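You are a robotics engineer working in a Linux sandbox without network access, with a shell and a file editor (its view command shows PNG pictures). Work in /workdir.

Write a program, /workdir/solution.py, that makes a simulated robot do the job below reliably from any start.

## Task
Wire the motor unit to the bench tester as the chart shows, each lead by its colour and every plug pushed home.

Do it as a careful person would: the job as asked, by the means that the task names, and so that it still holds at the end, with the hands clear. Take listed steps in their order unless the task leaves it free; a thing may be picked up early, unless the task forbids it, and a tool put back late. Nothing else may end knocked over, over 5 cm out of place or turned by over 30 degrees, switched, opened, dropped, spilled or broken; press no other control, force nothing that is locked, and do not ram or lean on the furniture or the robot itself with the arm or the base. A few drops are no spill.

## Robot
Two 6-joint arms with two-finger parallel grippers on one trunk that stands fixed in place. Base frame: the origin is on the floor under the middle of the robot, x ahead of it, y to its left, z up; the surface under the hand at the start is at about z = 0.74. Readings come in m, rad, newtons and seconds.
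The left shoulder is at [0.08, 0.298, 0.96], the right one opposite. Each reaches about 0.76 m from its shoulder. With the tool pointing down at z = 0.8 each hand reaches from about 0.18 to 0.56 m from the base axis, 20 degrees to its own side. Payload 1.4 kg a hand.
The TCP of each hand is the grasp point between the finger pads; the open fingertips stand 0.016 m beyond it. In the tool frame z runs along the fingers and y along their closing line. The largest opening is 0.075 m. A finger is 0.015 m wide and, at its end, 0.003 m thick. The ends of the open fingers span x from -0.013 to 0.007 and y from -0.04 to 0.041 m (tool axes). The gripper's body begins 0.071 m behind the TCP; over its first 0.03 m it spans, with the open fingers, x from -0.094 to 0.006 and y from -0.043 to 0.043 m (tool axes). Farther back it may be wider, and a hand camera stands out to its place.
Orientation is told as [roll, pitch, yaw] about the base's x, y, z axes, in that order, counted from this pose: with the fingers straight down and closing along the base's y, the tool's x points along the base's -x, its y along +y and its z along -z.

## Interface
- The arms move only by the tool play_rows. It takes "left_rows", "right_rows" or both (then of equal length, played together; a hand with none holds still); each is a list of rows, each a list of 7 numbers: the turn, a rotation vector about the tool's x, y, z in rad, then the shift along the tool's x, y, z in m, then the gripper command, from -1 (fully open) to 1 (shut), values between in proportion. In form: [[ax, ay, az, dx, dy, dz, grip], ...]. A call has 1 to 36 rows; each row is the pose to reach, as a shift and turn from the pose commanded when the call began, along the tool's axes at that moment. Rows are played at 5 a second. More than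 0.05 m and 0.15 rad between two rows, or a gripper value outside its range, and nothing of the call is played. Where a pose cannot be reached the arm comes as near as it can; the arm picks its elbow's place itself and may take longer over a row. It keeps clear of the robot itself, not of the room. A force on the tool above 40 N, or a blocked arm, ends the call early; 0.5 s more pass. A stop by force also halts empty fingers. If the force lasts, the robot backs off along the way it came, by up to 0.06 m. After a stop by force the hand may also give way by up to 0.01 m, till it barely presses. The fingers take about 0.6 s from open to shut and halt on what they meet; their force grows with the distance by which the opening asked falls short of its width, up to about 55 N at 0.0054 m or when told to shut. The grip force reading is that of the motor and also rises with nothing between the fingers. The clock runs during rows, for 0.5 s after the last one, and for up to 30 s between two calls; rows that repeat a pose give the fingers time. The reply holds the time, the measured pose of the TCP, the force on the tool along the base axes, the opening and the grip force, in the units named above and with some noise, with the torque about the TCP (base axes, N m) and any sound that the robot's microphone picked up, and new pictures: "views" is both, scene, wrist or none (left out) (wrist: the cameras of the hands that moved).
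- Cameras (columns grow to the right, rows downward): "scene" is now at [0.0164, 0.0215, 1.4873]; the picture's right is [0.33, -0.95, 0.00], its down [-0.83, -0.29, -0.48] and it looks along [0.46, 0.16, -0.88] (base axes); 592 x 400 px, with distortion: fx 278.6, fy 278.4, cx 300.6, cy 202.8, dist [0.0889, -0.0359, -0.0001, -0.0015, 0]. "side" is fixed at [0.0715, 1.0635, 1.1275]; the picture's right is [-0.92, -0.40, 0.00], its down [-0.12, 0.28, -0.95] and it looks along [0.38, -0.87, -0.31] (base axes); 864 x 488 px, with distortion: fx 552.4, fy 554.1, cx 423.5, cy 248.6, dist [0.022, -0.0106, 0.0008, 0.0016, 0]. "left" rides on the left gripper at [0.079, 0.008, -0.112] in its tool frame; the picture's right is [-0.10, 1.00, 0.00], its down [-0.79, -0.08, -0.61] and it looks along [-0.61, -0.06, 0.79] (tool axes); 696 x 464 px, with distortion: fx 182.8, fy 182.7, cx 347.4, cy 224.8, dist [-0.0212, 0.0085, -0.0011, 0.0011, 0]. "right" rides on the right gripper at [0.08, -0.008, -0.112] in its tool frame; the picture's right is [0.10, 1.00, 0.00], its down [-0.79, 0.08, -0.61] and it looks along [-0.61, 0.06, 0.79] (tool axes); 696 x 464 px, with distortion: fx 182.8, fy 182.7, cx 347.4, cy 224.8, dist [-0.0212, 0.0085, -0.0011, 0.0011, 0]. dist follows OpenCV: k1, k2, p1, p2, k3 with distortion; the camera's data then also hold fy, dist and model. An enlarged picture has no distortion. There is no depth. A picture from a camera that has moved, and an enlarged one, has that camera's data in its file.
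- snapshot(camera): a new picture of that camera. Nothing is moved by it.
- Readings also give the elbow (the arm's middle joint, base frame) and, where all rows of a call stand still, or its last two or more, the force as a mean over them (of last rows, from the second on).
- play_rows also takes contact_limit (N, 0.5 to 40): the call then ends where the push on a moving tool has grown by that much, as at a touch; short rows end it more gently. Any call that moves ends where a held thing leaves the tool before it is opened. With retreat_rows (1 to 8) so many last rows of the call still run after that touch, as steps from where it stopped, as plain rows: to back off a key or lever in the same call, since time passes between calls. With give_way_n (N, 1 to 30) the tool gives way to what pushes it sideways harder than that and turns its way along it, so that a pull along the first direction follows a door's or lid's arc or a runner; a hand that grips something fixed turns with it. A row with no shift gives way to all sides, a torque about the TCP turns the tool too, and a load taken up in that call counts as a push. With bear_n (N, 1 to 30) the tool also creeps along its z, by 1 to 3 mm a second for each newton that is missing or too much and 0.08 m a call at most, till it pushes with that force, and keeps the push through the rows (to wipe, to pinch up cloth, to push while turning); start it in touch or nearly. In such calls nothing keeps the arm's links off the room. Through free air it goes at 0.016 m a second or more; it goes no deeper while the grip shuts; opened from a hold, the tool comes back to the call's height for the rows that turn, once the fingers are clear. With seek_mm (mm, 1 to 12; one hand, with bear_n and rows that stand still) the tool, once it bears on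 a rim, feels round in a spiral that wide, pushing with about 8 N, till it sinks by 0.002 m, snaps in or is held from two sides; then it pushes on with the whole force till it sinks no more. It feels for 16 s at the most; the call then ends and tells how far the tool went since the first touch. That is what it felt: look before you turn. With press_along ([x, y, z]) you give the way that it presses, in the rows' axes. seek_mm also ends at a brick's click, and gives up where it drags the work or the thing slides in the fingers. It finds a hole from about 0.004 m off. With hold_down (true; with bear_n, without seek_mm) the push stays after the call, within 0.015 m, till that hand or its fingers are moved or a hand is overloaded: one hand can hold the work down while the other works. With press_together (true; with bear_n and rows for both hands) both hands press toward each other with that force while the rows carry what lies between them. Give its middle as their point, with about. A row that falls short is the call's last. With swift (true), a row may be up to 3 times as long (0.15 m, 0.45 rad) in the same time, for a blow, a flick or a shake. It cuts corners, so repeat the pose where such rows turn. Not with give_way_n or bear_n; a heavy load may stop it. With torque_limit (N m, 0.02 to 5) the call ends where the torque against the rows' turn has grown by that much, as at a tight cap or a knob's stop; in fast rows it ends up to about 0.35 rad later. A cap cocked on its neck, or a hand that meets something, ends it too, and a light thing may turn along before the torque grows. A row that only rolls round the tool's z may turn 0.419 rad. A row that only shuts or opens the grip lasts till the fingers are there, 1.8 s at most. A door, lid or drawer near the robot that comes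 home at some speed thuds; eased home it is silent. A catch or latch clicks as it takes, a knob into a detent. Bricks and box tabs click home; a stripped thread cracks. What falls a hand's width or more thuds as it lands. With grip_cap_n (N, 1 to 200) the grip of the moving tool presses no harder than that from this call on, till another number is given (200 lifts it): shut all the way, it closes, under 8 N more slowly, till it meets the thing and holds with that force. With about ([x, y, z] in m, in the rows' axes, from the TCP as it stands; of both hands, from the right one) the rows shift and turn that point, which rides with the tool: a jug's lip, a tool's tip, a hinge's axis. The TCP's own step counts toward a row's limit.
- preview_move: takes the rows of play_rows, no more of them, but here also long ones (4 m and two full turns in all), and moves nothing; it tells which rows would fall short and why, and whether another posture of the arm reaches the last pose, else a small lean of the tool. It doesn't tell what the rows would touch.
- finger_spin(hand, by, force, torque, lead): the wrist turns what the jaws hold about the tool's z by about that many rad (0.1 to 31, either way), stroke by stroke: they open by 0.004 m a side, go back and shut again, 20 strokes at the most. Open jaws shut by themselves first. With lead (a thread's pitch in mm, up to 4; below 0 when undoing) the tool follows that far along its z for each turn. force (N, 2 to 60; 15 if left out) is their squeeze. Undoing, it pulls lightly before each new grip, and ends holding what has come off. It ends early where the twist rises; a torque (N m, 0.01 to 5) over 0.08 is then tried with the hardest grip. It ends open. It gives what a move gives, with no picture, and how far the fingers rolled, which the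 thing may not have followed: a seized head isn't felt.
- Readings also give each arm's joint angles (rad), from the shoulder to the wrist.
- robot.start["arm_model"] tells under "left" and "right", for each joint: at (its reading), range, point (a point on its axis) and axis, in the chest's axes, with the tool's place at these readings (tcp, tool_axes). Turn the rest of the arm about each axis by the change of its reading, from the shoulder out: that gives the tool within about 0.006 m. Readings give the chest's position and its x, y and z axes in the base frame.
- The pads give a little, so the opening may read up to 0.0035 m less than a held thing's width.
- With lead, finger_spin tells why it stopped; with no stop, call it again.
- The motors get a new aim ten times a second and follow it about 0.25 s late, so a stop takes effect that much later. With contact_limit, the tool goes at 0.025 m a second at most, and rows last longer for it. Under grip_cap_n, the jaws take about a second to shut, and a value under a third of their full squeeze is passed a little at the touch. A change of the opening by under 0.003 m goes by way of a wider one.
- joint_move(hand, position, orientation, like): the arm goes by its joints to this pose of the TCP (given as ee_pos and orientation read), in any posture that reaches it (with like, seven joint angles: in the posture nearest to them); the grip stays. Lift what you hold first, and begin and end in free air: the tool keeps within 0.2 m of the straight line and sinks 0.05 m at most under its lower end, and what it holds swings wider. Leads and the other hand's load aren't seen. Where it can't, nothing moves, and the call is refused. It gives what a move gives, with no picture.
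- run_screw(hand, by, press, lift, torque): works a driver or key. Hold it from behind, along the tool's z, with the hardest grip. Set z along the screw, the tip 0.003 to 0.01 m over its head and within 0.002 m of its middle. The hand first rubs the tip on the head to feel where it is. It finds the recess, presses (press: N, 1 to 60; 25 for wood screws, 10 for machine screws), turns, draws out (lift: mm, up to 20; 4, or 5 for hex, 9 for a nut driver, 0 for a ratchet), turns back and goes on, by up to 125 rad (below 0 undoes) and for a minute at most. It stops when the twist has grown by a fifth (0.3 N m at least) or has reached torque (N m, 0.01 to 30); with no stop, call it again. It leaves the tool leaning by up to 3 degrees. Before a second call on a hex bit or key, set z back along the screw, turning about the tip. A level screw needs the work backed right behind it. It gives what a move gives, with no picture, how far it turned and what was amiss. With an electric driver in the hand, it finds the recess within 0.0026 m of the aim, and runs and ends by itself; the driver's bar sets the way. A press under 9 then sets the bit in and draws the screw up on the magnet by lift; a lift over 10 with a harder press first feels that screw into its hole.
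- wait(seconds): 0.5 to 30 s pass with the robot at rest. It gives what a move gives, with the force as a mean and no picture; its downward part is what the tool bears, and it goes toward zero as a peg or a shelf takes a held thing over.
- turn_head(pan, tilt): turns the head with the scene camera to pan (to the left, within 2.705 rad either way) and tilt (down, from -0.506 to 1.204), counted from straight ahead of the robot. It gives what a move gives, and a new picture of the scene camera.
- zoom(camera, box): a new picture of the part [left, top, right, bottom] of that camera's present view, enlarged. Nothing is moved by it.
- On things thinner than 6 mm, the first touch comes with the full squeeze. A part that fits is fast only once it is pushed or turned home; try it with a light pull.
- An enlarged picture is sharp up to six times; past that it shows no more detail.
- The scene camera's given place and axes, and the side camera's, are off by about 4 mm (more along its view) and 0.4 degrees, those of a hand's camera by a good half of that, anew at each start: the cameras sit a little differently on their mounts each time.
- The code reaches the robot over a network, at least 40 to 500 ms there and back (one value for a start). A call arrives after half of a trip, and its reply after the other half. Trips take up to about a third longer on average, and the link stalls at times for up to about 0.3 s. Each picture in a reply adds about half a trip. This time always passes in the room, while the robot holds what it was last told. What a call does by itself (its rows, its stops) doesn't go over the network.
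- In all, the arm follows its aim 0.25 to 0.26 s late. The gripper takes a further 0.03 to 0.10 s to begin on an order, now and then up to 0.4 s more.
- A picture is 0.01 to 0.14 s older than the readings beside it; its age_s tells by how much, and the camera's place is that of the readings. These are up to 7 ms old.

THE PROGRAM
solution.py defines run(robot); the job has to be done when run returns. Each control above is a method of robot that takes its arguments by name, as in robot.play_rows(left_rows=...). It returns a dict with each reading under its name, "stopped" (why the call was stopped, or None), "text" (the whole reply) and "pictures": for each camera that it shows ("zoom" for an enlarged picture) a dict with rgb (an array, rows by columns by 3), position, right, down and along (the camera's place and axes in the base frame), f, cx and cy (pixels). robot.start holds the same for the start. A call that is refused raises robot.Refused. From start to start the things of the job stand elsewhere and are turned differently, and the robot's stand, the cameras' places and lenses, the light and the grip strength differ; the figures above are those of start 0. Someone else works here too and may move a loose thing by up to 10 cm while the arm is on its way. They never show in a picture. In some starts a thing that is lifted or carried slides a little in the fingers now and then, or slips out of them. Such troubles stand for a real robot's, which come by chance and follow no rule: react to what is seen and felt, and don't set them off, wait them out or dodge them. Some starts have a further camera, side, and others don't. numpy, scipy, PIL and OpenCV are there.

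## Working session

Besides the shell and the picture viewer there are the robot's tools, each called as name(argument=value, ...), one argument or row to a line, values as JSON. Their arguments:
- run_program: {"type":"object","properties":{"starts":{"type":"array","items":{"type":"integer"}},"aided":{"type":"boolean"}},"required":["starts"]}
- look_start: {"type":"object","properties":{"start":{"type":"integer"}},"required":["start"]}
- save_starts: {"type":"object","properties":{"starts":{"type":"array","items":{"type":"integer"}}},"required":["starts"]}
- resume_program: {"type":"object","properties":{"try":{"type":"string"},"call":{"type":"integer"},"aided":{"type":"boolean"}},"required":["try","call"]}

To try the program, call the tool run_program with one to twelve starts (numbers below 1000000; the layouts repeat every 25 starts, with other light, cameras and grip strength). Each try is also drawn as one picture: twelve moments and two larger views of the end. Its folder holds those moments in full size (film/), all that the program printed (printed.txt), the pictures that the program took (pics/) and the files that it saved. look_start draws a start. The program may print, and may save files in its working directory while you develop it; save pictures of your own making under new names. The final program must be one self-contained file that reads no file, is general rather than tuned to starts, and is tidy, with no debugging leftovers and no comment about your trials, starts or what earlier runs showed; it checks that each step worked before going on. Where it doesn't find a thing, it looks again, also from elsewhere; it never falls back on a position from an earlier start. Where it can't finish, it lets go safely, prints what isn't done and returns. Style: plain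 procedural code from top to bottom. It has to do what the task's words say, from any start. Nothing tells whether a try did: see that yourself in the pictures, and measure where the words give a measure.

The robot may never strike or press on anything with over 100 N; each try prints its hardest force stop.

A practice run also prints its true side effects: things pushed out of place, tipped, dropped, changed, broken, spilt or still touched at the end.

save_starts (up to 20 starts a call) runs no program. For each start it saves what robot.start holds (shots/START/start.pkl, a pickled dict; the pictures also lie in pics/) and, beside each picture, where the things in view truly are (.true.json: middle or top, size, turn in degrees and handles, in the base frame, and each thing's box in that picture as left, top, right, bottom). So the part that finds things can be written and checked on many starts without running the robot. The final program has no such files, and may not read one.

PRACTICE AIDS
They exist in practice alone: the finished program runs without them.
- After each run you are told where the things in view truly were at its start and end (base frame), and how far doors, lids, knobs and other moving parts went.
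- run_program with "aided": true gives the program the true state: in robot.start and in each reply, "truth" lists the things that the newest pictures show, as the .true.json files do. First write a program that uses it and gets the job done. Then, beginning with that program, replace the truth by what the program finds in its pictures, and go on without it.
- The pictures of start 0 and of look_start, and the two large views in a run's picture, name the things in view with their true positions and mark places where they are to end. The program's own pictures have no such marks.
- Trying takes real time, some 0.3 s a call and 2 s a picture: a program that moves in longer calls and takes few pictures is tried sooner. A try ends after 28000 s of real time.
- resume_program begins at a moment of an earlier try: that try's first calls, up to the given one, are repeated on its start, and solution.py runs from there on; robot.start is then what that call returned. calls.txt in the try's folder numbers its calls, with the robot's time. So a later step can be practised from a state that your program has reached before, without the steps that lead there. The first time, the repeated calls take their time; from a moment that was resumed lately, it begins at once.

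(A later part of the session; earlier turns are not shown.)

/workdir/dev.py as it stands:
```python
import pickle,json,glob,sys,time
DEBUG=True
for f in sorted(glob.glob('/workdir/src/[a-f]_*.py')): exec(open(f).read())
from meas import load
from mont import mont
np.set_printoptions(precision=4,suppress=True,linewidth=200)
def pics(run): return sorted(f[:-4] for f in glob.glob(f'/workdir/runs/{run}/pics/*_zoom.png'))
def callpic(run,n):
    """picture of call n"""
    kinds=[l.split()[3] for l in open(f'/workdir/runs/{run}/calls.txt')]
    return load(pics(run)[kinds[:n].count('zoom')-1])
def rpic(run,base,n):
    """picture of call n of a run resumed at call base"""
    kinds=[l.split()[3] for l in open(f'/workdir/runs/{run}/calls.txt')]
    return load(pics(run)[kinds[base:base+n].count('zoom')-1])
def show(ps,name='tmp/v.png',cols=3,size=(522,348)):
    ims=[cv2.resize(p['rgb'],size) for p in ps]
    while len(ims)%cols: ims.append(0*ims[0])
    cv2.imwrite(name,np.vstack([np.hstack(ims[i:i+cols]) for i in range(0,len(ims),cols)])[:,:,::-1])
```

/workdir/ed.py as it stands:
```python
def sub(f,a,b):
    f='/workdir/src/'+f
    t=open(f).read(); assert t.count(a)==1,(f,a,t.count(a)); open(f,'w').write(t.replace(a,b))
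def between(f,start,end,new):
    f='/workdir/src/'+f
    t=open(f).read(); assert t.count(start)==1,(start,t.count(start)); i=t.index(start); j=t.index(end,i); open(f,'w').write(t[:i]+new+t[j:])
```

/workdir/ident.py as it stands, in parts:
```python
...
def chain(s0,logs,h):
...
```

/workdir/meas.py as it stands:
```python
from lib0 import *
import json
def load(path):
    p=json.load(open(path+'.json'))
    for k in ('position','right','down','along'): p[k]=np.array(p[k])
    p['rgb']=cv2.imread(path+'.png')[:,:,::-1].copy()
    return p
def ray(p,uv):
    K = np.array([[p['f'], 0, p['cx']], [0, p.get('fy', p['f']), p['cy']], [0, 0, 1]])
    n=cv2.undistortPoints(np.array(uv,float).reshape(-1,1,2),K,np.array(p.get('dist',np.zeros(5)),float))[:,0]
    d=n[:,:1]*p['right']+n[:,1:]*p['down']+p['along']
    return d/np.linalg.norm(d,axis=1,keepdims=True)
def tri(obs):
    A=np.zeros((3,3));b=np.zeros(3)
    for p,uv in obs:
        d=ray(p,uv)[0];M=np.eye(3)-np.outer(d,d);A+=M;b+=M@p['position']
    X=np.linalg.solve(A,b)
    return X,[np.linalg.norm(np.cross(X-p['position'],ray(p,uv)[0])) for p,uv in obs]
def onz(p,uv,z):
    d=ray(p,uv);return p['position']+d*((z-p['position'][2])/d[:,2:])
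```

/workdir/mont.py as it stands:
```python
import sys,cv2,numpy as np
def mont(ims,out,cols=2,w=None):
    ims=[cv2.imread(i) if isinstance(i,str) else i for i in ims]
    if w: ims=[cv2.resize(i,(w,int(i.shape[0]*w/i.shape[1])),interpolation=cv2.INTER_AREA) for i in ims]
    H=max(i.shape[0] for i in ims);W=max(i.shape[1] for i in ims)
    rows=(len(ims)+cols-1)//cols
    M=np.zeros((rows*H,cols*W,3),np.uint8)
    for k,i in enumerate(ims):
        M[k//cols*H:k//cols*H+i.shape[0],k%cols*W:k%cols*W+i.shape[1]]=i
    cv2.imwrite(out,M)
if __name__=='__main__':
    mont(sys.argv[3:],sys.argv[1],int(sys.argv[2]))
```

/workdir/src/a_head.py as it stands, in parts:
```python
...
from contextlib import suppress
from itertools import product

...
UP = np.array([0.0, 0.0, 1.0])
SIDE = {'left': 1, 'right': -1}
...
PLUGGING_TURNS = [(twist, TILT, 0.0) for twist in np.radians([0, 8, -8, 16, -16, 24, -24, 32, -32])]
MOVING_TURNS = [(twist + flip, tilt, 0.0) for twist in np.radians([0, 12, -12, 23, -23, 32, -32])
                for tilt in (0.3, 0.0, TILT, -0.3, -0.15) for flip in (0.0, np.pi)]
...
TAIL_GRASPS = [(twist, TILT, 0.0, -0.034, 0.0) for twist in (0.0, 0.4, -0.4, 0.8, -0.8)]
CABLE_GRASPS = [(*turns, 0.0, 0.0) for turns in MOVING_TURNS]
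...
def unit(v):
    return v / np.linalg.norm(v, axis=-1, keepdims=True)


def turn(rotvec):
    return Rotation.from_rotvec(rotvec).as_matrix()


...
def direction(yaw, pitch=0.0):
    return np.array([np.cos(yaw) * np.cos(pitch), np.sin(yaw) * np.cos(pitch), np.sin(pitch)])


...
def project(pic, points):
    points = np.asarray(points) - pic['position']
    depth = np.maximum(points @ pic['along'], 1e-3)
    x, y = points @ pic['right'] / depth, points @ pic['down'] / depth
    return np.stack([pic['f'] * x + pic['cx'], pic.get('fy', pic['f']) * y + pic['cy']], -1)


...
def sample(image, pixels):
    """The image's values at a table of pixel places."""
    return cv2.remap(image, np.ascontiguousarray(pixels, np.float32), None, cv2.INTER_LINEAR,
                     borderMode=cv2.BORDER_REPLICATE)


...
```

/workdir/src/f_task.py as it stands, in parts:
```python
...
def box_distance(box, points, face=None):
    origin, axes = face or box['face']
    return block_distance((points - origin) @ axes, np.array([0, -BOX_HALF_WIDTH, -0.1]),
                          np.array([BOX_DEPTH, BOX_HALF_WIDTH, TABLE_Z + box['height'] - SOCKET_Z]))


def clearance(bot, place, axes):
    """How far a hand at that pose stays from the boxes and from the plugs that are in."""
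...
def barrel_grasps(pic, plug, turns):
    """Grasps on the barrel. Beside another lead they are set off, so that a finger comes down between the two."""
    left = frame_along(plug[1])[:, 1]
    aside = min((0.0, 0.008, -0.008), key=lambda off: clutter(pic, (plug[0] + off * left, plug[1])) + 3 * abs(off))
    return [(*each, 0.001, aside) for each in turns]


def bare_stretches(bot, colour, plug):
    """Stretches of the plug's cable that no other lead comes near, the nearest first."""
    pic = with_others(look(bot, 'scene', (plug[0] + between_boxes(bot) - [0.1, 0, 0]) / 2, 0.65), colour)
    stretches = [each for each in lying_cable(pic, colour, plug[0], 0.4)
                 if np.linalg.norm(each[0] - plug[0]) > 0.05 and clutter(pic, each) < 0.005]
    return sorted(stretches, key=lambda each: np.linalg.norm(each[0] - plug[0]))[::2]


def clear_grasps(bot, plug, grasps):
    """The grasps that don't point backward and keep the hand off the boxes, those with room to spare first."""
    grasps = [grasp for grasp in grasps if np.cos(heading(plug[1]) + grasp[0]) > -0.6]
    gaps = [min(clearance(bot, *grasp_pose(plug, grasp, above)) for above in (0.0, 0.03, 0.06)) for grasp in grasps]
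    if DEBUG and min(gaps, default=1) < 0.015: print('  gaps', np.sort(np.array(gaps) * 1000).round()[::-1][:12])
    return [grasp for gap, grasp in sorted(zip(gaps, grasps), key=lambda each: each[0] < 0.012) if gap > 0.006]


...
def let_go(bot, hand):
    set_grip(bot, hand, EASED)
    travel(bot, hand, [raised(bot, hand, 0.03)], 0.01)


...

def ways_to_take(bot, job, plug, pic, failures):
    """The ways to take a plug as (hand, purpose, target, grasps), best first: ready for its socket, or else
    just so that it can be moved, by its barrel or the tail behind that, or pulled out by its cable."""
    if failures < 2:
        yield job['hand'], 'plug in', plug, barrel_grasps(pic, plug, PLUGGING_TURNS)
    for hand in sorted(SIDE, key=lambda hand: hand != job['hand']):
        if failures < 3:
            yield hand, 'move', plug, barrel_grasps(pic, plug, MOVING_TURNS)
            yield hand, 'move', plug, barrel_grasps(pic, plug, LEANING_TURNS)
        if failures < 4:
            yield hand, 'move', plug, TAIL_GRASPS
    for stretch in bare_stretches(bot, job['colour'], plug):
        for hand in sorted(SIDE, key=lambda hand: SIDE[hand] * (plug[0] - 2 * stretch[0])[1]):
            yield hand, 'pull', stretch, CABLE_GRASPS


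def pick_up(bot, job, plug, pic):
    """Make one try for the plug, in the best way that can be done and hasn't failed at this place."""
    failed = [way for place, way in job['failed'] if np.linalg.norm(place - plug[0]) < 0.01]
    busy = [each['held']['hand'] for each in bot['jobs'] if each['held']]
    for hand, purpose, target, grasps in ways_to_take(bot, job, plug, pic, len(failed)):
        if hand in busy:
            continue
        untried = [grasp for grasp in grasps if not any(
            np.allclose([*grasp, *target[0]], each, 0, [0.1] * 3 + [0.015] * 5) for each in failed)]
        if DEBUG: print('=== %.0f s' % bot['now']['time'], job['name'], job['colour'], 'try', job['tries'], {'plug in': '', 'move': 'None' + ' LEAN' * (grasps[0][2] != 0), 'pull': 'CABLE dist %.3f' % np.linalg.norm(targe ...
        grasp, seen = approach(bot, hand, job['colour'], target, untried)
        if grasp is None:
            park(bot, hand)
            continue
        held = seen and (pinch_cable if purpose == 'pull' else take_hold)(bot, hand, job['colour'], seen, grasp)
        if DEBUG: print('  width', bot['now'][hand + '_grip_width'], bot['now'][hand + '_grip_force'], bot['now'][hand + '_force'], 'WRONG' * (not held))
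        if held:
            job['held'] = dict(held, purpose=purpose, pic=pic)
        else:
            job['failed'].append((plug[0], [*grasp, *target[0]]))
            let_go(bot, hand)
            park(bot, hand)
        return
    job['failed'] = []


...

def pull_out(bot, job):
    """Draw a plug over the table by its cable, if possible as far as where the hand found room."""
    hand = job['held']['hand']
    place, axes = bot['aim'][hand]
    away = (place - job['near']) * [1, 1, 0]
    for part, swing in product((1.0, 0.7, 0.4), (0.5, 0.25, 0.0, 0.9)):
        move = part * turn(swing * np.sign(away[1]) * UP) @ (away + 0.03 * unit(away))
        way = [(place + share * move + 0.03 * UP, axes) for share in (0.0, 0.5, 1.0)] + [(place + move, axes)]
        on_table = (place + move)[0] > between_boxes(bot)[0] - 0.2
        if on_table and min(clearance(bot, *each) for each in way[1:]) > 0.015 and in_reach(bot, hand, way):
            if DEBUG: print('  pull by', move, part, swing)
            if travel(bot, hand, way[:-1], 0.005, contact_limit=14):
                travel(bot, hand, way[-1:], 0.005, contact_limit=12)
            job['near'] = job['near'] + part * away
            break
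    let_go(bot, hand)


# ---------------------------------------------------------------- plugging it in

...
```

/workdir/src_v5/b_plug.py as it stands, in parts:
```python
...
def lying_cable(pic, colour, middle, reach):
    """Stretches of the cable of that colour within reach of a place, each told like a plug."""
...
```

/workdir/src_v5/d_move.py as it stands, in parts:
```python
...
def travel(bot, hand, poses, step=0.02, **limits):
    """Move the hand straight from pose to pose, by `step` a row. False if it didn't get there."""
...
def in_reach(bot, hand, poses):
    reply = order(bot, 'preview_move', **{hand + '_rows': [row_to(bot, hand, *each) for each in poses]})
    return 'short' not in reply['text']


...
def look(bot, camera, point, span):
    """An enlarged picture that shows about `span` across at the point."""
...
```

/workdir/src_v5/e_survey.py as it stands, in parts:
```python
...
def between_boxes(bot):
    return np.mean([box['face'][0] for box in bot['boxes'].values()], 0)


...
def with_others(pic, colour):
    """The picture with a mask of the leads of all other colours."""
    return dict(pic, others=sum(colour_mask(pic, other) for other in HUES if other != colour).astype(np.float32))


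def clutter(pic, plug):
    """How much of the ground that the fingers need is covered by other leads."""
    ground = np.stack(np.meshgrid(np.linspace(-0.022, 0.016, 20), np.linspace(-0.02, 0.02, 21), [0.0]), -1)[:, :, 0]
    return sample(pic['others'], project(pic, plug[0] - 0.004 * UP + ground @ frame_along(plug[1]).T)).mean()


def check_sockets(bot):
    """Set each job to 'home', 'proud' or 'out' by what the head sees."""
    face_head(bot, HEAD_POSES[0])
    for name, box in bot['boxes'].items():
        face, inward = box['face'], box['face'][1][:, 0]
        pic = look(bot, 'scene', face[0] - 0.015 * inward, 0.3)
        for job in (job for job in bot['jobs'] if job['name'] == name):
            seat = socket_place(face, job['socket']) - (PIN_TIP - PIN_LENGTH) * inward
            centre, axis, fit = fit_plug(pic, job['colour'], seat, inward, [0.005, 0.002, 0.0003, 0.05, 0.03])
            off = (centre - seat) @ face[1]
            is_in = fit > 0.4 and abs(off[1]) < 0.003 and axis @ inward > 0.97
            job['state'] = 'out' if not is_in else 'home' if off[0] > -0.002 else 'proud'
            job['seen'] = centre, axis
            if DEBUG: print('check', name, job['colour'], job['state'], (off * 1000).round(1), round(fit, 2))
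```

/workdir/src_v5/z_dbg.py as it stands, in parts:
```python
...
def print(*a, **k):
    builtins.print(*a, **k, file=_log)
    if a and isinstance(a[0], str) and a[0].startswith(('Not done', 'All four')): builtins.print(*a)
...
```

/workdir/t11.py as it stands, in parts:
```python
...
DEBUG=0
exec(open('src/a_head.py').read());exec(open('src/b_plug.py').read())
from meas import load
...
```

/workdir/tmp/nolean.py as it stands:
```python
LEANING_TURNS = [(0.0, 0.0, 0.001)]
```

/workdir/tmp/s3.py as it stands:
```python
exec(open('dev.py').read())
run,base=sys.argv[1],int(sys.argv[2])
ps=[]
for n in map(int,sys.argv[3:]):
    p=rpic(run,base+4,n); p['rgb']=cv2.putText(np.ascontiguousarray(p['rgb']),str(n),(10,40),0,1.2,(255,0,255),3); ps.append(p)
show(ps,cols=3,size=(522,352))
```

View /workdir/tmp/v.png

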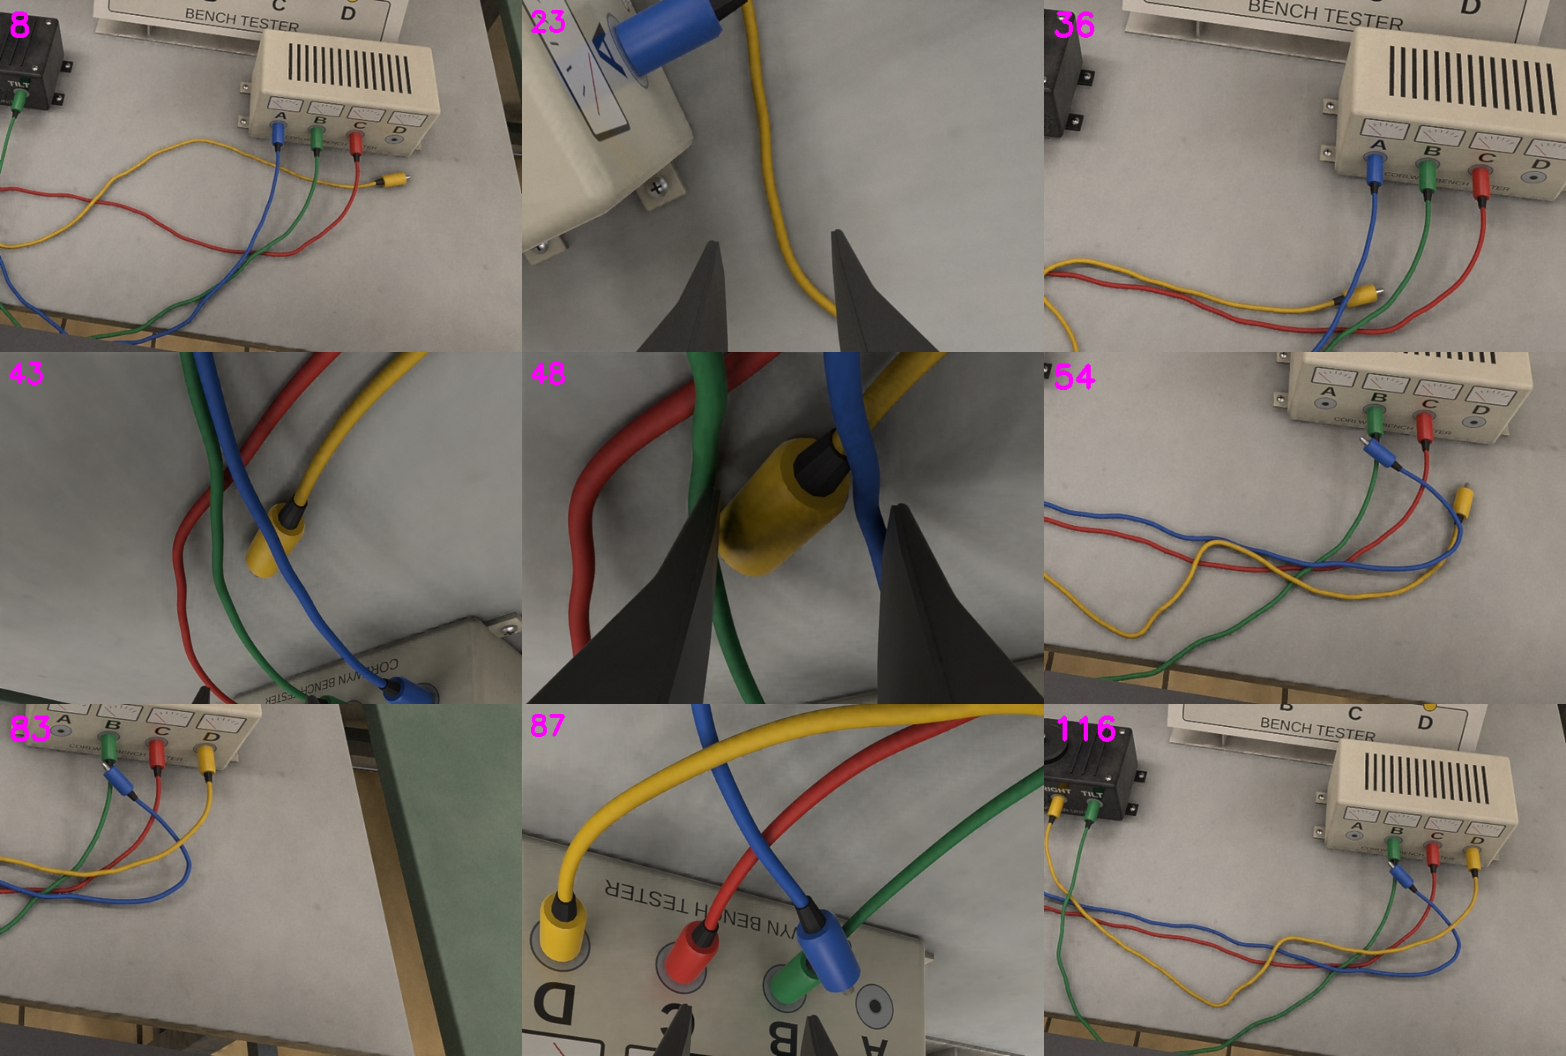

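```bash
cd /workdir && cat > tmp/cov.py <<'E'
exec(open('dev.py').read())
import re
DEBUG=False
def covered(pic, plug, back=0.03):
    spine = plug[0] + np.linspace(-back, 0.014, 45)[:, None] * plug[1] + 0.004 * UP
    return sample(pic['others'], project(pic, spine[None])).sum()
out=[]
for f in sorted(glob.glob('runs/02[0-46]_*/log.txt')+glob.glob('runs/03[04]_*/log.txt')):
    run=f.split('/')[1]; L=open(f).read()
    for m in re.finditer(r'#(\d+) found (motor unit|tester) (\w+) \[(.*?)\] (\S+) clutter (\S+)\n(.*)',L):
        if float(m[6])<0.005: continue
        pic=with_others(callpic(run,int(m[1])),m[3]); plug=(np.array(m[4].split(),float),direction(np.radians(float(m[5]))))
        out.append((round(float(covered(pic,plug)),1),round(float(covered(pic,plug,0.06)),1),float(m[6]),run,int(m[1]),m[2],m[3],m[7].startswith('===') and m[3] in m[7]))
print(len(out))
for o in sorted(out,reverse=True)[:45]: print(*o)
pic=with_others(rpic('036_start1016',212,36),'yellow'); print(covered(pic,(np.array([0.337,-0.0961,0.7475]),direction(np.radians(-67)))))
E
python3 tmp/cov.py; grep "found\|pull by\|lay at\|grasp is\|stopped" runs/036_start1016/log.txt | cut -c1-130 | tail -n 32; python3 tmp/s3.py 036_start1016 208 $(grep -o "#[0-9]* found" runs/036_start1016/log.txt | tr -d '#a-z' | tail -n 9)
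```

```text
65
7.2 4.2 0.107 026_start1026 117 tester blue True
4.3 14.1 0.12 026_start1026 203 tester blue True
4.1 5.1 0.116 023_start1017 300 motor unit yellow True
4.0 5.1 0.112 023_start1017 289 motor unit yellow True
4.0 2.5 0.117 023_start1017 311 motor unit yellow True
4.0 2.5 0.104 023_start1017 399 motor unit yellow True
3.9 5.3 0.111 023_start1017 374 motor unit yellow True
3.7 11.2 0.042 022_start1017 303 motor unit red True
3.6 11.9 0.041 022_start1017 304 motor unit red True
3.5 11.1 0.042 022_start1017 306 motor unit red True
3.5 11.1 0.041 022_start1017 305 motor unit red True
3.5 2.0 0.101 023_start1017 388 motor unit yellow True
3.4 2.1 0.111 023_start1017 325 motor unit yellow True
3.3 4.7 0.117 023_start1017 363 motor unit yellow True
3.3 1.9 0.115 023_start1017 338 motor unit yellow False
3.0 11.8 0.041 022_start1017 330 motor unit red True
3.0 11.8 0.041 022_start1017 329 motor unit red True
3.0 11.8 0.041 022_start1017 328 motor unit red True
3.0 11.8 0.041 022_start1017 327 motor unit red True
0.2 5.6 0.1 023_start1017 141 motor unit yellow False
0.0 6.0 0.094 030_start1067 113 motor unit yellow False
0.0 5.7 0.114 030_start1117 111 motor unit yellow False
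0.0 5.2 0.115 020_start142 126 motor unit yellow False
0.0 4.8 0.097 022_start1017 128 motor unit yellow False
0.0 4.6 0.097 022_start1017 113 motor unit yellow False
0.0 4.2 0.009 034_start2013 115 motor unit yellow True
0.0 4.2 0.007 030_start1038 113 motor unit yellow True
0.0 3.8 0.138 023_start1017 263 tester red True
0.0 3.8 0.03 022_start1021 182 motor unit yellow True
0.0 3.2 0.029 022_start1021 157 motor unit yellow False
0.0 2.7 0.007 034_start1026 122 motor unit yellow True
0.0 2.6 0.014 022_start1013 111 motor unit yellow True
0.0 2.5 0.011 026_start1026 229 motor unit yellow True
0.0 2.2 0.077 030_start1092 109 motor unit yellow False
0.0 2.0 0.009 021_start1001 118 motor unit yellow True
0.0 1.0 0.087 026_start1025 24 tester blue True
0.0 0.7 0.042 020_start117 128 motor unit yellow False
0.0 0.0 0.179 022_start1017 202 motor unit red True
0.0 0.0 0.147 022_start1017 215 motor unit red True
0.0 0.0 0.092 021_start1000 24 tester blue True
0.0 0.0 0.069 021_start1003 13 motor unit green True
0.0 0.0 0.067 020_start153 13 motor unit green True
0.0 0.0 0.065 026_start1028 13 motor unit green True
0.0 0.0 0.059 020_start142 102 tester green True
0.0 0.0 0.039 021_start1004 88 motor unit red True
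6.584961
  #7 found tester yellow [ 0.4223 -0.2521  0.7475] -71.0 clutter 0.0
  grasp is left [ 0.  -0.3  0.   0.   0. ]
  pull by [-0.1678  0.1699  0.    ] 1.0 0.9
  #36 found tester yellow [ 0.337  -0.0961  0.7475] -67.0 clutter 0.148
  grasp is right [0.279 0.75  0.    0.001 0.   ]
  #54 found tester yellow [ 0.3891 -0.24    0.7476] -15.0 clutter 0.096
  grasp is right [0.    0.75  0.    0.001 0.   ]
  #83 found tester blue [ 0.4292 -0.1674  0.7477] 41.0 clutter 0.029
  grasp is right [-0.4    0.75   0.    -0.034  0.   ]
  #98 found tester blue [ 0.4292 -0.1674  0.7477] 41.0 clutter 0.034
  grasp is right [-0.8    0.75   0.    -0.034  0.   ]
  #115 found tester blue [ 0.4292 -0.1675  0.7477] 41.0 clutter 0.033
  grasp is right [3.142 0.3   0.    0.    0.   ]
  #133 found tester blue [ 0.4266 -0.1779  0.7477] 44.0 clutter 0.04
  grasp is right [-0.4    0.75   0.    -0.034  0.   ]
  #148 found tester blue [ 0.4098 -0.1654  0.7475] 59.0 clutter 0.097
  grasp is right [-0.8    0.75   0.    -0.034  0.   ]
  #156 found tester blue [ 0.4097 -0.1655  0.7475] 60.0 clutter 0.094
  grasp is right [-0.4    0.75   0.    -0.034  0.   ]
  #175 found tester blue [ 0.4104 -0.1648  0.7475] 37.0 clutter 0.087
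  grasp is right [ 0.     0.75   0.    -0.034  0.   ]
  #194 found tester blue [ 0.4165 -0.1741  0.7475] 25.0 clutter 0.075
  grasp is right [ 0.     0.75   0.    -0.034  0.   ]
  #211 found tester blue [ 0.415  -0.1733  0.7475] 25.0 clutter 0.082
  grasp is right [3.142 0.3   0.    0.    0.   ]
  #229 found tester blue [ 0.4145 -0.1685  0.7475] 27.0 clutter 0.083
  grasp is right [3.142 0.3   0.    0.    0.   ]
  #247 found tester blue [ 0.413  -0.1687  0.7475] 32.0 clutter 0.081
  grasp is right [3.142 0.3   0.    0.    0.   ]
  #265 found tester blue [ 0.4145 -0.1719  0.7475] 37.0 clutter 0.077
  grasp is right [3.142 0.3   0.    0.    0.   ]
```

View /workdir/tmp/v.png

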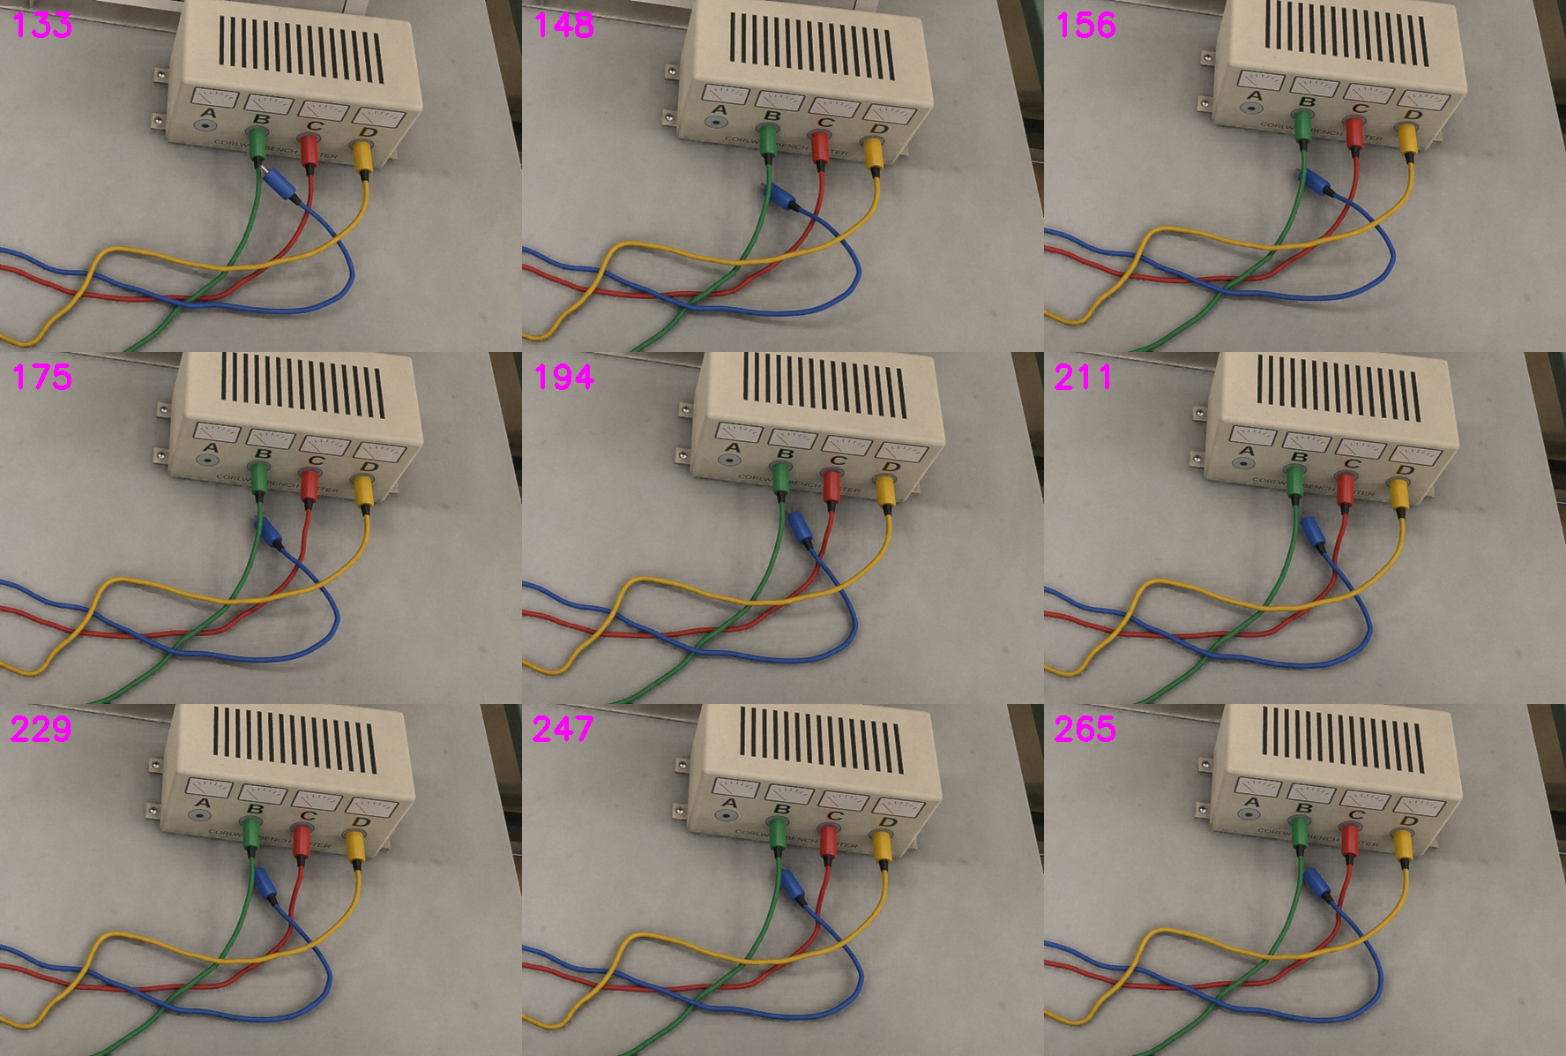

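```bash
cd /workdir && awk '/#115 found/,/#148 found/' runs/036_start1016/log.txt | cut -c1-210 | grep -v "gaps\|===" | head -50; awk '/#175 found/,/#194 found/' runs/036_start1016/log.txt | cut -c1-210 | grep -v "gaps\|===" | head -30; python3 - <<'E'
import json,glob
for f in sorted(glob.glob('/workdir/shots/*/pics/*scene*.true.json'))[:1]:
    for t in json.load(open(f))['things']: print(t['name'],t.get('centre'),t.get('size'))
E
```

```text
  #115 found tester blue [ 0.4292 -0.1675  0.7477] 41.0 clutter 0.033
  grasp is right [3.142 0.3   0.    0.    0.   ]
  #120   hover cable [array([-10.,  15.]), array([-15.,  22.]), array([1., 3.]), array([-5.,  9.]), array([14., -4.]), array([10., -2.]), array([24., -5.]), array([24., -4.])]
  #125   pinch [-0.6, 0.2, 9.0] 0.0
  width 0.0026 60.1 [-0.6, 0.2, 9.0] 
  ! 126 preview_move right hand would fall short: row 4 (row 4: the arm would meet the robot's body; short by 0.025 m and 0.0 rad; no clear posture reaches the last pose from here; it does with the tool turned 
  ! 127 preview_move right hand would fall short: row 4 (row 4: the arm would meet the robot's body; short by 0.024 m and 0.0 rad; no clear posture reaches the last pose from here; it does with the tool turned 
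  ! 128 preview_move right hand would fall short: row 4 (row 4: the arm would meet the robot's body; short by 0.019 m and 0.0 rad; no clear posture reaches the last pose from here; it does with the tool turned 
  ! 129 preview_move right hand would fall short: row 4 (row 4: the arm would meet the robot's body; short by 0.021 m and 0.0 rad; no clear posture reaches the last pose from here; it does with the tool turned 
  #133 found tester blue [ 0.4266 -0.1779  0.7477] 44.0 clutter 0.04
  grasp is right [-0.4    0.75   0.    -0.034  0.   ]
  #137   hover [-10.8  12.6  27.2] 0.015
  #140   tips [0. 0. 0.] [ 2.6  0.1 -1.5] 
  grasp [  1.9  -0.2 -23.8] [50.9  8.7] fit 0.78 F [0.1, 0.4, 2.0]
  #142   grasp [ 1.9 -1.2  1.3] [50.8  8.6] fit 0.73 F [-1.6, -0.1, 2.5]
  #144   pinch [-2.3, -1.3, 2.7] 13.21875
  width 0.0022 60.2 [-2.3, -1.3, 2.7] WRONG
  #148 found tester blue [ 0.4098 -0.1654  0.7475] 59.0 clutter 0.097
  #175 found tester blue [ 0.4104 -0.1648  0.7475] 37.0 clutter 0.087
  grasp is right [ 0.     0.75   0.    -0.034  0.   ]
  #179   hover [ 7.9  8.3 -5.5] 0.0
  #182   tips [-0.   0.6 -0.4] [ 2.3  0.9 -0.9] 
  grasp [  2.5  -0.7 -18.1] [ 27.1 -13.3] fit 0.86 F [-1.2, -1.2, 2.8]
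  #184   grasp [ 0.5 -3.2 -5.4] [26.7 -3.5] fit 0.86 F [-2.1, 0.0, 4.0]
  #186   grasp [ 0.6 -2.7 -1.9] [28.7 -2.5] fit 0.55 F [-1.7, 0.7, 3.6]
  #188   grasp [-0.2 -2.9 -0.9] [29.4  0.3] fit 0.44 F [-1.0, 0.8, 5.0]
  #190   pinch [-0.9, 0.1, 4.1] 13.21875
  width 0.0029 60.3 [-0.9, 0.1, 4.1] WRONG
  #194 found tester blue [ 0.4165 -0.1741  0.7475] 25.0 clutter 0.075
red lead [0.404, 0.22, 0.743] None
red plug [0.433, 0.593, 0.747] [0.015, 0.015, 0.046]
red plug [0.433, -0.153, 0.747] [0.015, 0.015, 0.046]
blue lead [0.304, 0.255, 0.743] None
blue plug [0.341, 0.627, 0.747] [0.015, 0.015, 0.046]
blue plug [0.325, -0.119, 0.747] [0.015, 0.015, 0.046]
yellow lead [0.45, 0.22, 0.743] None
yellow plug [0.479, 0.593, 0.747] [0.015, 0.015, 0.046]
yellow plug [0.479, -0.153, 0.747] [0.015, 0.015, 0.046]
green lead [0.324, 0.19, 0.743] None
green plug [0.372, 0.562, 0.747] [0.015, 0.015, 0.046]
green plug [0.336, -0.184, 0.747] [0.015, 0.015, 0.046]
```

```bash
cd /workdir && python3 - <<'E'
exec(open('ed.py').read())
sub('a_head.py','from itertools import product','from itertools import chain, product')
sub('e_survey.py','def check_sockets','''def is_covered(pic, plug):
    """Whether another lead lies across the plug."""
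    spine = plug[0] + np.linspace(-0.03, 0.014, 45)[:, None] * plug[1] + 0.004 * UP
    return sample(pic['others'], project(pic, spine[None])).sum() > 2


def check_sockets''')
between('f_task.py','def bare_stretches','def clear_grasps','')
between('f_task.py','def ways_to_take','def pick_up','''def ways_to_lift(job, plug, pic, failures):
    """The ways to lift a plug as (hand, purpose, target, grasps), best first: ready for its socket,
    or else just so that it can be moved, by its barrel or by the tail behind that."""
    ways = [(job['hand'], 'plug in', plug, barrel_grasps(pic, plug, PLUGGING_TURNS))] if failures < 2 else []
    for hand in sorted(SIDE, key=lambda hand: hand != job['hand']):
        for turns in (MOVING_TURNS, LEANING_TURNS) if failures < 3 else ():
            ways.append((hand, 'move', plug, barrel_grasps(pic, plug, turns)))
        ways += [(hand, 'move', plug, TAIL_GRASPS)] if failures < 4 else []
    return ways


def ways_to_pull(bot, job, plug):
    """Like ways_to_lift, for the stretches of its cable that lie clear of all else, the nearest first."""
    pic = with_others(look(bot, 'scene', (plug[0] + between_boxes(bot) - [0.1, 0, 0]) / 2, 0.65), job['colour'])
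    stretches = [each for each in lying_cable(pic, job['colour'], plug[0], 0.4)
                 if np.linalg.norm(each[0] - plug[0]) > 0.05 and clutter(pic, each) < 0.005
                 and all(box_distance(box, each[0][None]) > 0.06 for box in bot['boxes'].values())]
    for stretch in sorted(stretches, key=lambda each: np.linalg.norm(each[0] - plug[0]))[::2]:
        for hand in sorted(SIDE, key=lambda hand: SIDE[hand] * (plug[0] - 2 * stretch[0])[1]):
            yield hand, 'pull', stretch, CABLE_GRASPS


''')
sub('f_task.py',"""    for hand, purpose, target, grasps in ways_to_take(bot, job, plug, pic, len(failed)):
""","""    lifts, pulls = ways_to_lift(job, plug, pic, len(failed)), ways_to_pull(bot, job, plug)
    for hand, purpose, target, grasps in chain(pulls, lifts) if is_covered(pic, plug) else chain(lifts, pulls):
""")
sub('f_task.py',"""        if held:
            job['held'] = dict(held, purpose=purpose, pic=pic)
        else:
            job['failed'].append((plug[0], [*grasp, *target[0]]))
""","""        # A move that leaves the plug at this place has failed too.
        if not held or purpose != 'plug in':
            job['failed'].append((plug[0], [*grasp, *target[0]]))
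        if held:
            job['held'] = dict(held, purpose=purpose, pic=pic)
        else:
""")
between('f_task.py','def pull_out','# ---------------------------------------------------------------- plugging it in','''def pull_out(bot, job):
    """Draw a plug over the table by its cable, if possible past the place where the hand found room."""
    hand = job['held']['hand']
    place, axes = bot['aim'][hand]
    away = (place - job['near']) * [1, 1, 0]
    for part, swing in product((1.0, 0.7, 0.4), (0.3, 0.0, 0.6, -0.4, -0.8)):
        move = part * turn(swing * np.sign(away[1]) * UP) @ (away + 0.06 * unit(away))
        way = [(place + share * move + 0.03 * UP, axes) for share in (0.0, 0.5, 0.75, 1.0)]
        on_table = (place + move)[0] > between_boxes(bot)[0] - 0.22
        if on_table and min(clearance(bot, *each) for each in way[1:]) > 0.015 and in_reach(bot, hand, way):
            if DEBUG: print('  pull by', move, part, swing)
            travel(bot, hand, way, 0.005, contact_limit=14)
            job['near'] = job['near'] + part * away
            break
    let_go(bot, hand)


''')
E
./build.sh resume_run.py tmp/nolean.py
```

```text
1308 solution.py
```

resume_program(
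  try="034_start1016",
  call=208,
)

```text
start 1016: the program ran to its end; ended at 537 s after 75 calls; force stops 0; side effects: none; picture: runs/037_start1016/film.png
truly, at the start (base frame, m): red lead middle [0.354, 0.07, 0.743]; red plug middle [0.383, 0.443, 0.747], turned -28.0 degrees; red plug middle [0.383, -0.303, 0.747], turned -152.0 degrees; blue lead middle [0.221, 0.025, 0.743]; blue plug middle [0.253, 0.398, 0.747], turned -28.0 degrees; blue plug middle [0.248, -0.348, 0.747], turned -152.0 degrees; yellow lead middle [0.415, 0.11, 0.743]; yellow plug middle [0.459, 0.482, 0.747], turned -30.0 degrees; yellow plug middle [0.428, -0.264, 0.747], turned -154.0 degrees; green lead middle [0.308, 0.07, 0.743]; green plug middle [0.337, 0.443, 0.747], turned -28.0 degrees; green plug middle [0.337, -0.303, 0.747], turned -152.0 degrees
truly, at the end (base frame, m): red lead middle [0.343, 0.087, 0.752]; red plug middle [0.452, 0.382, 0.782], turned -91.0 degrees; red plug middle [0.451, -0.194, 0.781], turned -90.0 degrees; blue lead middle [0.289, 0.094, 0.753]; blue plug middle [0.452, 0.334, 0.782], turned -91.0 degrees; blue plug middle [0.452, -0.098, 0.782], turned -90.0 degrees; yellow lead middle [0.318, 0.039, 0.757]; yellow plug middle [0.452, 0.286, 0.782], turned -91.0 degrees; yellow plug middle [0.452, -0.243, 0.782], turned -89.0 degrees; green lead middle [0.283, 0.079, 0.753]; green plug middle [0.45, 0.239, 0.782], turned -95.0 degrees; green plug middle [0.452, -0.146, 0.781], turned -91.0 degrees; outlet guard middle [0.305, 0.67, 0.77], turned -90.0 degrees; new impeller middle [0.43, 0.64, 0.752], turned -80.0 degrees
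All four leads are wired as the chart shows.
```

```bash
cd /workdir && r=$(ls -d runs/037*); python3 summ.py 037; cut -c1-190 $r/log.txt | grep -v "face \|check\|      held\|gaps\|None" | head -90; python3 tmp/s3.py 037_start1016 208 $(grep -o "#[0-9]* \(found\|check tester\)" $r/log.txt | tr -d '#a-z' | head -n 9)
```

```text
037_start1016 <Ty 403s CABLE0.253 WRONG w0.0> <Ty 435s CABLE0.256 w0.0022> Ty3 | min -1.4 OK
  #7 found tester yellow [ 0.4223 -0.2521  0.7475] -71.0 clutter 0.0
=== 403 s tester yellow try 1  right [ 0.4223 -0.2521  0.7475]
  #8 === 403 s tester yellow try 1 CABLE dist 0.253 left [ 0.4431 -0.0001  0.7475]
  grasp is left [3.142 0.75  0.    0.    0.   ]
  #12   hover cable [array([-5.,  5.]), array([-10.,  14.]), array([-15.,  23.]), array([  5., -23.]), array([  2., -10.]), array([-2., -0.]), array([-7.,  8.]), array([  5., -24.])]
  #17   pinch [0.0, 1.2, 6.1] 0.0
  width 0.0 51.5 [0.0, 1.2, 6.1] WRONG
  #21 found tester yellow [ 0.4228 -0.2568  0.7475] -75.0 clutter 0.0
=== 435 s tester yellow try 2  right [ 0.4228 -0.2568  0.7475]
  #22 === 435 s tester yellow try 2 CABLE dist 0.256 left [ 0.4399 -0.0012  0.7475]
  ! 23 preview_move left hand would fall short: row 1, 2, 3, 4, 5, 6, 7, 8, 9, 10, 11, 12, 13 (row 1: joint 6 at its end (1 is at the shoulder); short by 0.153 m and 0.175 rad; no clear post
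  ! 24 preview_move left hand would fall short: row 1, 2, 3, 4, 5, 6, 7, 8, 9, 10, 11, 12, 13 (row 1: joint 6 at its end (1 is at the shoulder); short by 0.177 m and 0.192 rad; no clear post
  grasp is left [3.351 0.75  0.    0.    0.   ]
  #28   hover cable [array([-3.,  5.]), array([-8., 15.]), array([-13.,  24.]), array([  8., -21.]), array([  4., -10.]), array([-1., -0.]), array([  9., -24.])]
  #33   pinch [-6.9, 4.9, 13.3] 0.0
  width 0.0022 59.9 [-6.9, 4.9, 13.3] 
  pull by [-0.0938  0.3097  0.    ] 1.0 0.3
  #41 found tester yellow [0.4208 0.0487 0.7475] -63.0 clutter 0.0
=== 481 s tester yellow try 3  right [0.4208 0.0487 0.7475]
  ! 42 preview_move right hand would fall short: row 1, 2, 3, 4, 5, 6, 7, 8, 9, 10, 11, 12, 13 (row 1: joint 4, 6 at its end (1 is at the shoulder); short by 0.206 m and 0.157 rad; no clear 
  ! 43 preview_move right hand would fall short: row 1, 2, 3, 4, 5, 6, 7, 8, 9, 10, 11, 12, 13 (row 1: joint 4, 6 at its end (1 is at the shoulder); short by 0.142 m and 0.105 rad; no clear 
  ! 44 preview_move right hand would fall short: row 1, 2, 3, 4, 5, 6, 7, 8, 9, 10, 11, 12, 13 (row 1: joint 6 at its end (1 is at the shoulder); short by 0.268 m and 0.175 rad; no clear pos
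  ! 45 preview_move right hand would fall short: row 1, 2, 4, 8, 9, 10, 11, 13 (row 1: joint 4 at its end (1 is at the shoulder); short by 0.084 m and 0.07 rad; no clear posture reaches the 
  ! 46 preview_move right hand would fall short: row 1, 2, 3, 4, 5, 6, 7, 8, 9, 10, 11, 12, 13 (row 1: joint 4, 6 at its end (1 is at the shoulder); short by 0.305 m and 0.209 rad; no clear 
  ! 47 preview_move right hand would fall short: row 1 (row 1: joint 4 at its end (1 is at the shoulder); short by 0.025 m and 0.017 rad; another posture of the arm reaches the last pose)
  grasp is right [0.559 0.75  0.    0.001 0.   ]
  #51   hover [6.2 1.4 3.9] 0.0
  #54   tips [-2.7  1.9 -0.6] [ 2.8  0.3 -1.8] 
  grasp [  3.    4.2 -22.7] [-61.4   0.5] fit 0.85 F [0.0, 2.1, 1.3]
  #56   grasp [ 0.6  0.1 -0.2] [-61.3   0.4] fit 0.79 F [-0.4, 1.4, 2.3]
  width 0.0127 60.3 [0.6, 3.9, 2.2] 
=== 502 s tester yellow try 3 carry
    tip [-47.2  -2.    7.2] [-2.2 -0.6]
    tip [-9.4 -0.3  1.8] [0.3 0.9]
    tip [-1.8 -0.2  0.6] [-0.   0.3]
  ! 64 play_rows heard: snap
    home heard: snap [-11.5, -0.2, 5.3]
    seated 5.0 [-26.8, -0.1, 12.3]
All four leads are wired as the chart shows.
```

View /workdir/tmp/v.png

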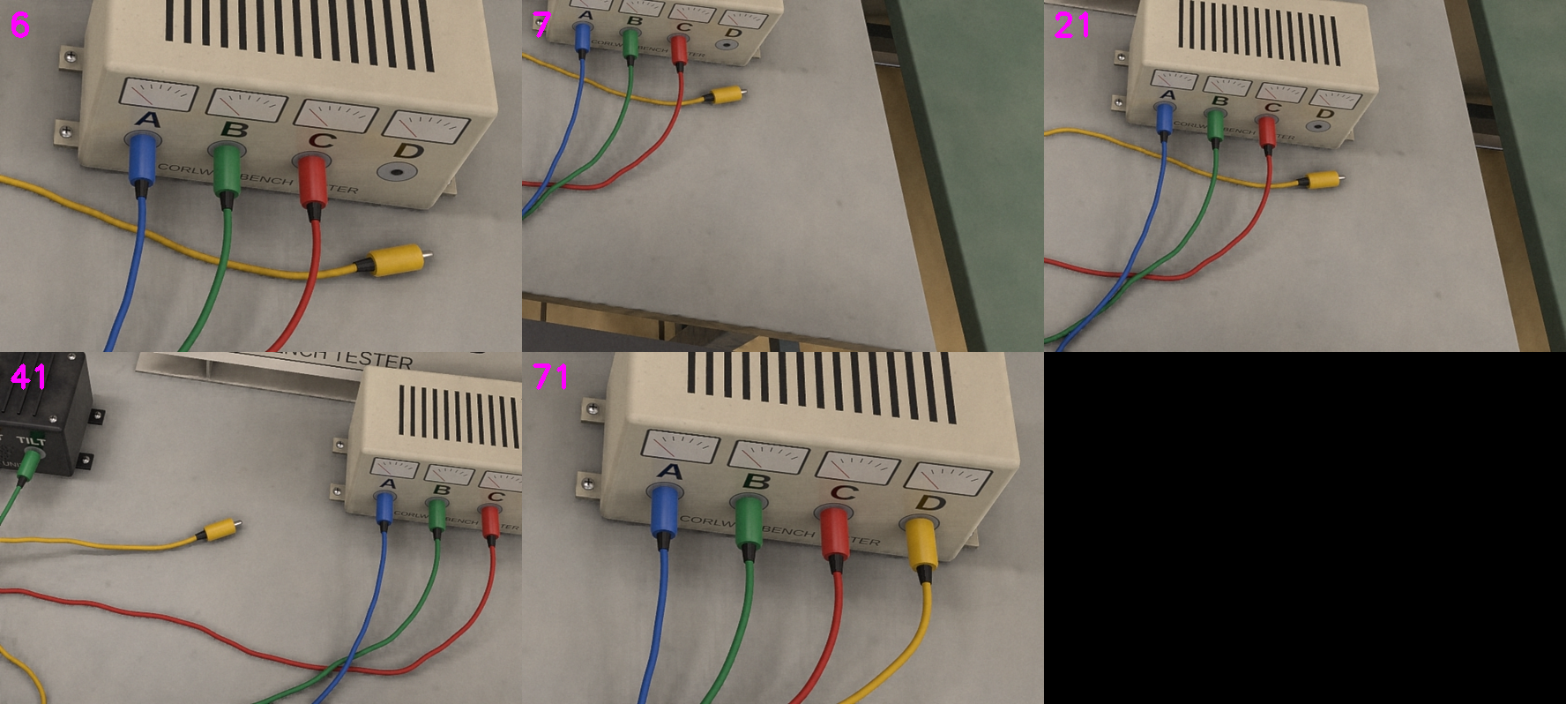

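```bash
cd /workdir && ls runs | tail -n 4 && grep -n "check" runs/037_start1016/log.txt | cut -c1-120; sed -n '/^def clearance/,/^def grasp_pose/p;/^def pull_out/,/^# -----/p' src/f_task.py
```

```text
034_start2013
035_start1016
036_start1016
037_start1016
1:  #4   #5 check motor unit green home [ 0.2 -0.2  0. ] 0.9
2:check motor unit yellow home [ 0. -0.  0.] 0.87
3:check motor unit blue home [ 0.3 -0.   0. ] 0.89
4:check motor unit red home [0.3 0.3 0. ] 0.87
5:  #6 check tester blue home [ 0.3 -0.   0. ] 0.91
6:check tester green home [0.1 0.1 0. ] 0.89
7:check tester red home [ 0.1 -0.1  0. ] 0.87
8:check tester yellow out [0. 0. 0.] 0.0
82:  #70 check motor unit green home [-1.4  1.6  0. ] 0.9
83:check motor unit yellow home [0.1 0.  0. ] 0.87
84:check motor unit blue home [ 0.3 -0.   0. ] 0.89
85:check motor unit red home [0.3 0.3 0. ] 0.86
86:  #71 check tester blue home [ 0.3 -0.   0. ] 0.91
87:check tester green home [0.1 0.1 0. ] 0.89
88:check tester red home [ 0.1 -0.1  0. ] 0.86
89:check tester yellow home [ 0.4 -0.4  0. ] 0.88
def clearance(bot, place, axes):
    """How far a hand at that pose stays from the boxes and from the plugs that are in."""
    points = place + HAND_POINTS @ axes.T
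    gaps = [box_distance(box, points) for box in bot['boxes'].values()]
    for job in bot['jobs']:
        if job['state'] != 'out':
            face = job['box']['face']
            gaps.append(block_distance((points - socket_place(face, job['socket'])) @ face[1],
                                       np.array([-0.04, -0.008, -0.008]), np.array([0, 0.008, 0.008])))
    return min(gaps)


def grasp_pose(plug, grasp, above=0.0):
def pull_out(bot, job):
    """Draw a plug over the table by its cable, if possible past the place where the hand found room."""
    hand = job['held']['hand']
    place, axes = bot['aim'][hand]
    away = (place - job['near']) * [1, 1, 0]
    for part, swing in product((1.0, 0.7, 0.4), (0.3, 0.0, 0.6, -0.4, -0.8)):
        move = part * turn(swing * np.sign(away[1]) * UP) @ (away + 0.06 * unit(away))
        way = [(place + share * move + 0.03 * UP, axes) for share in (0.0, 0.5, 0.75, 1.0)]
        on_table = (place + move)[0] > between_boxes(bot)[0] - 0.22
        if on_table and min(clearance(bot, *each) for each in way[1:]) > 0.015 and in_reach(bot, hand, way):
            if DEBUG: print('  pull by', move, part, swing)
            travel(bot, hand, way, 0.005, contact_limit=14)
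            job['near'] = job['near'] + part * away
            break
    let_go(bot, hand)


# ---------------------------------------------------------------- plugging it in
```

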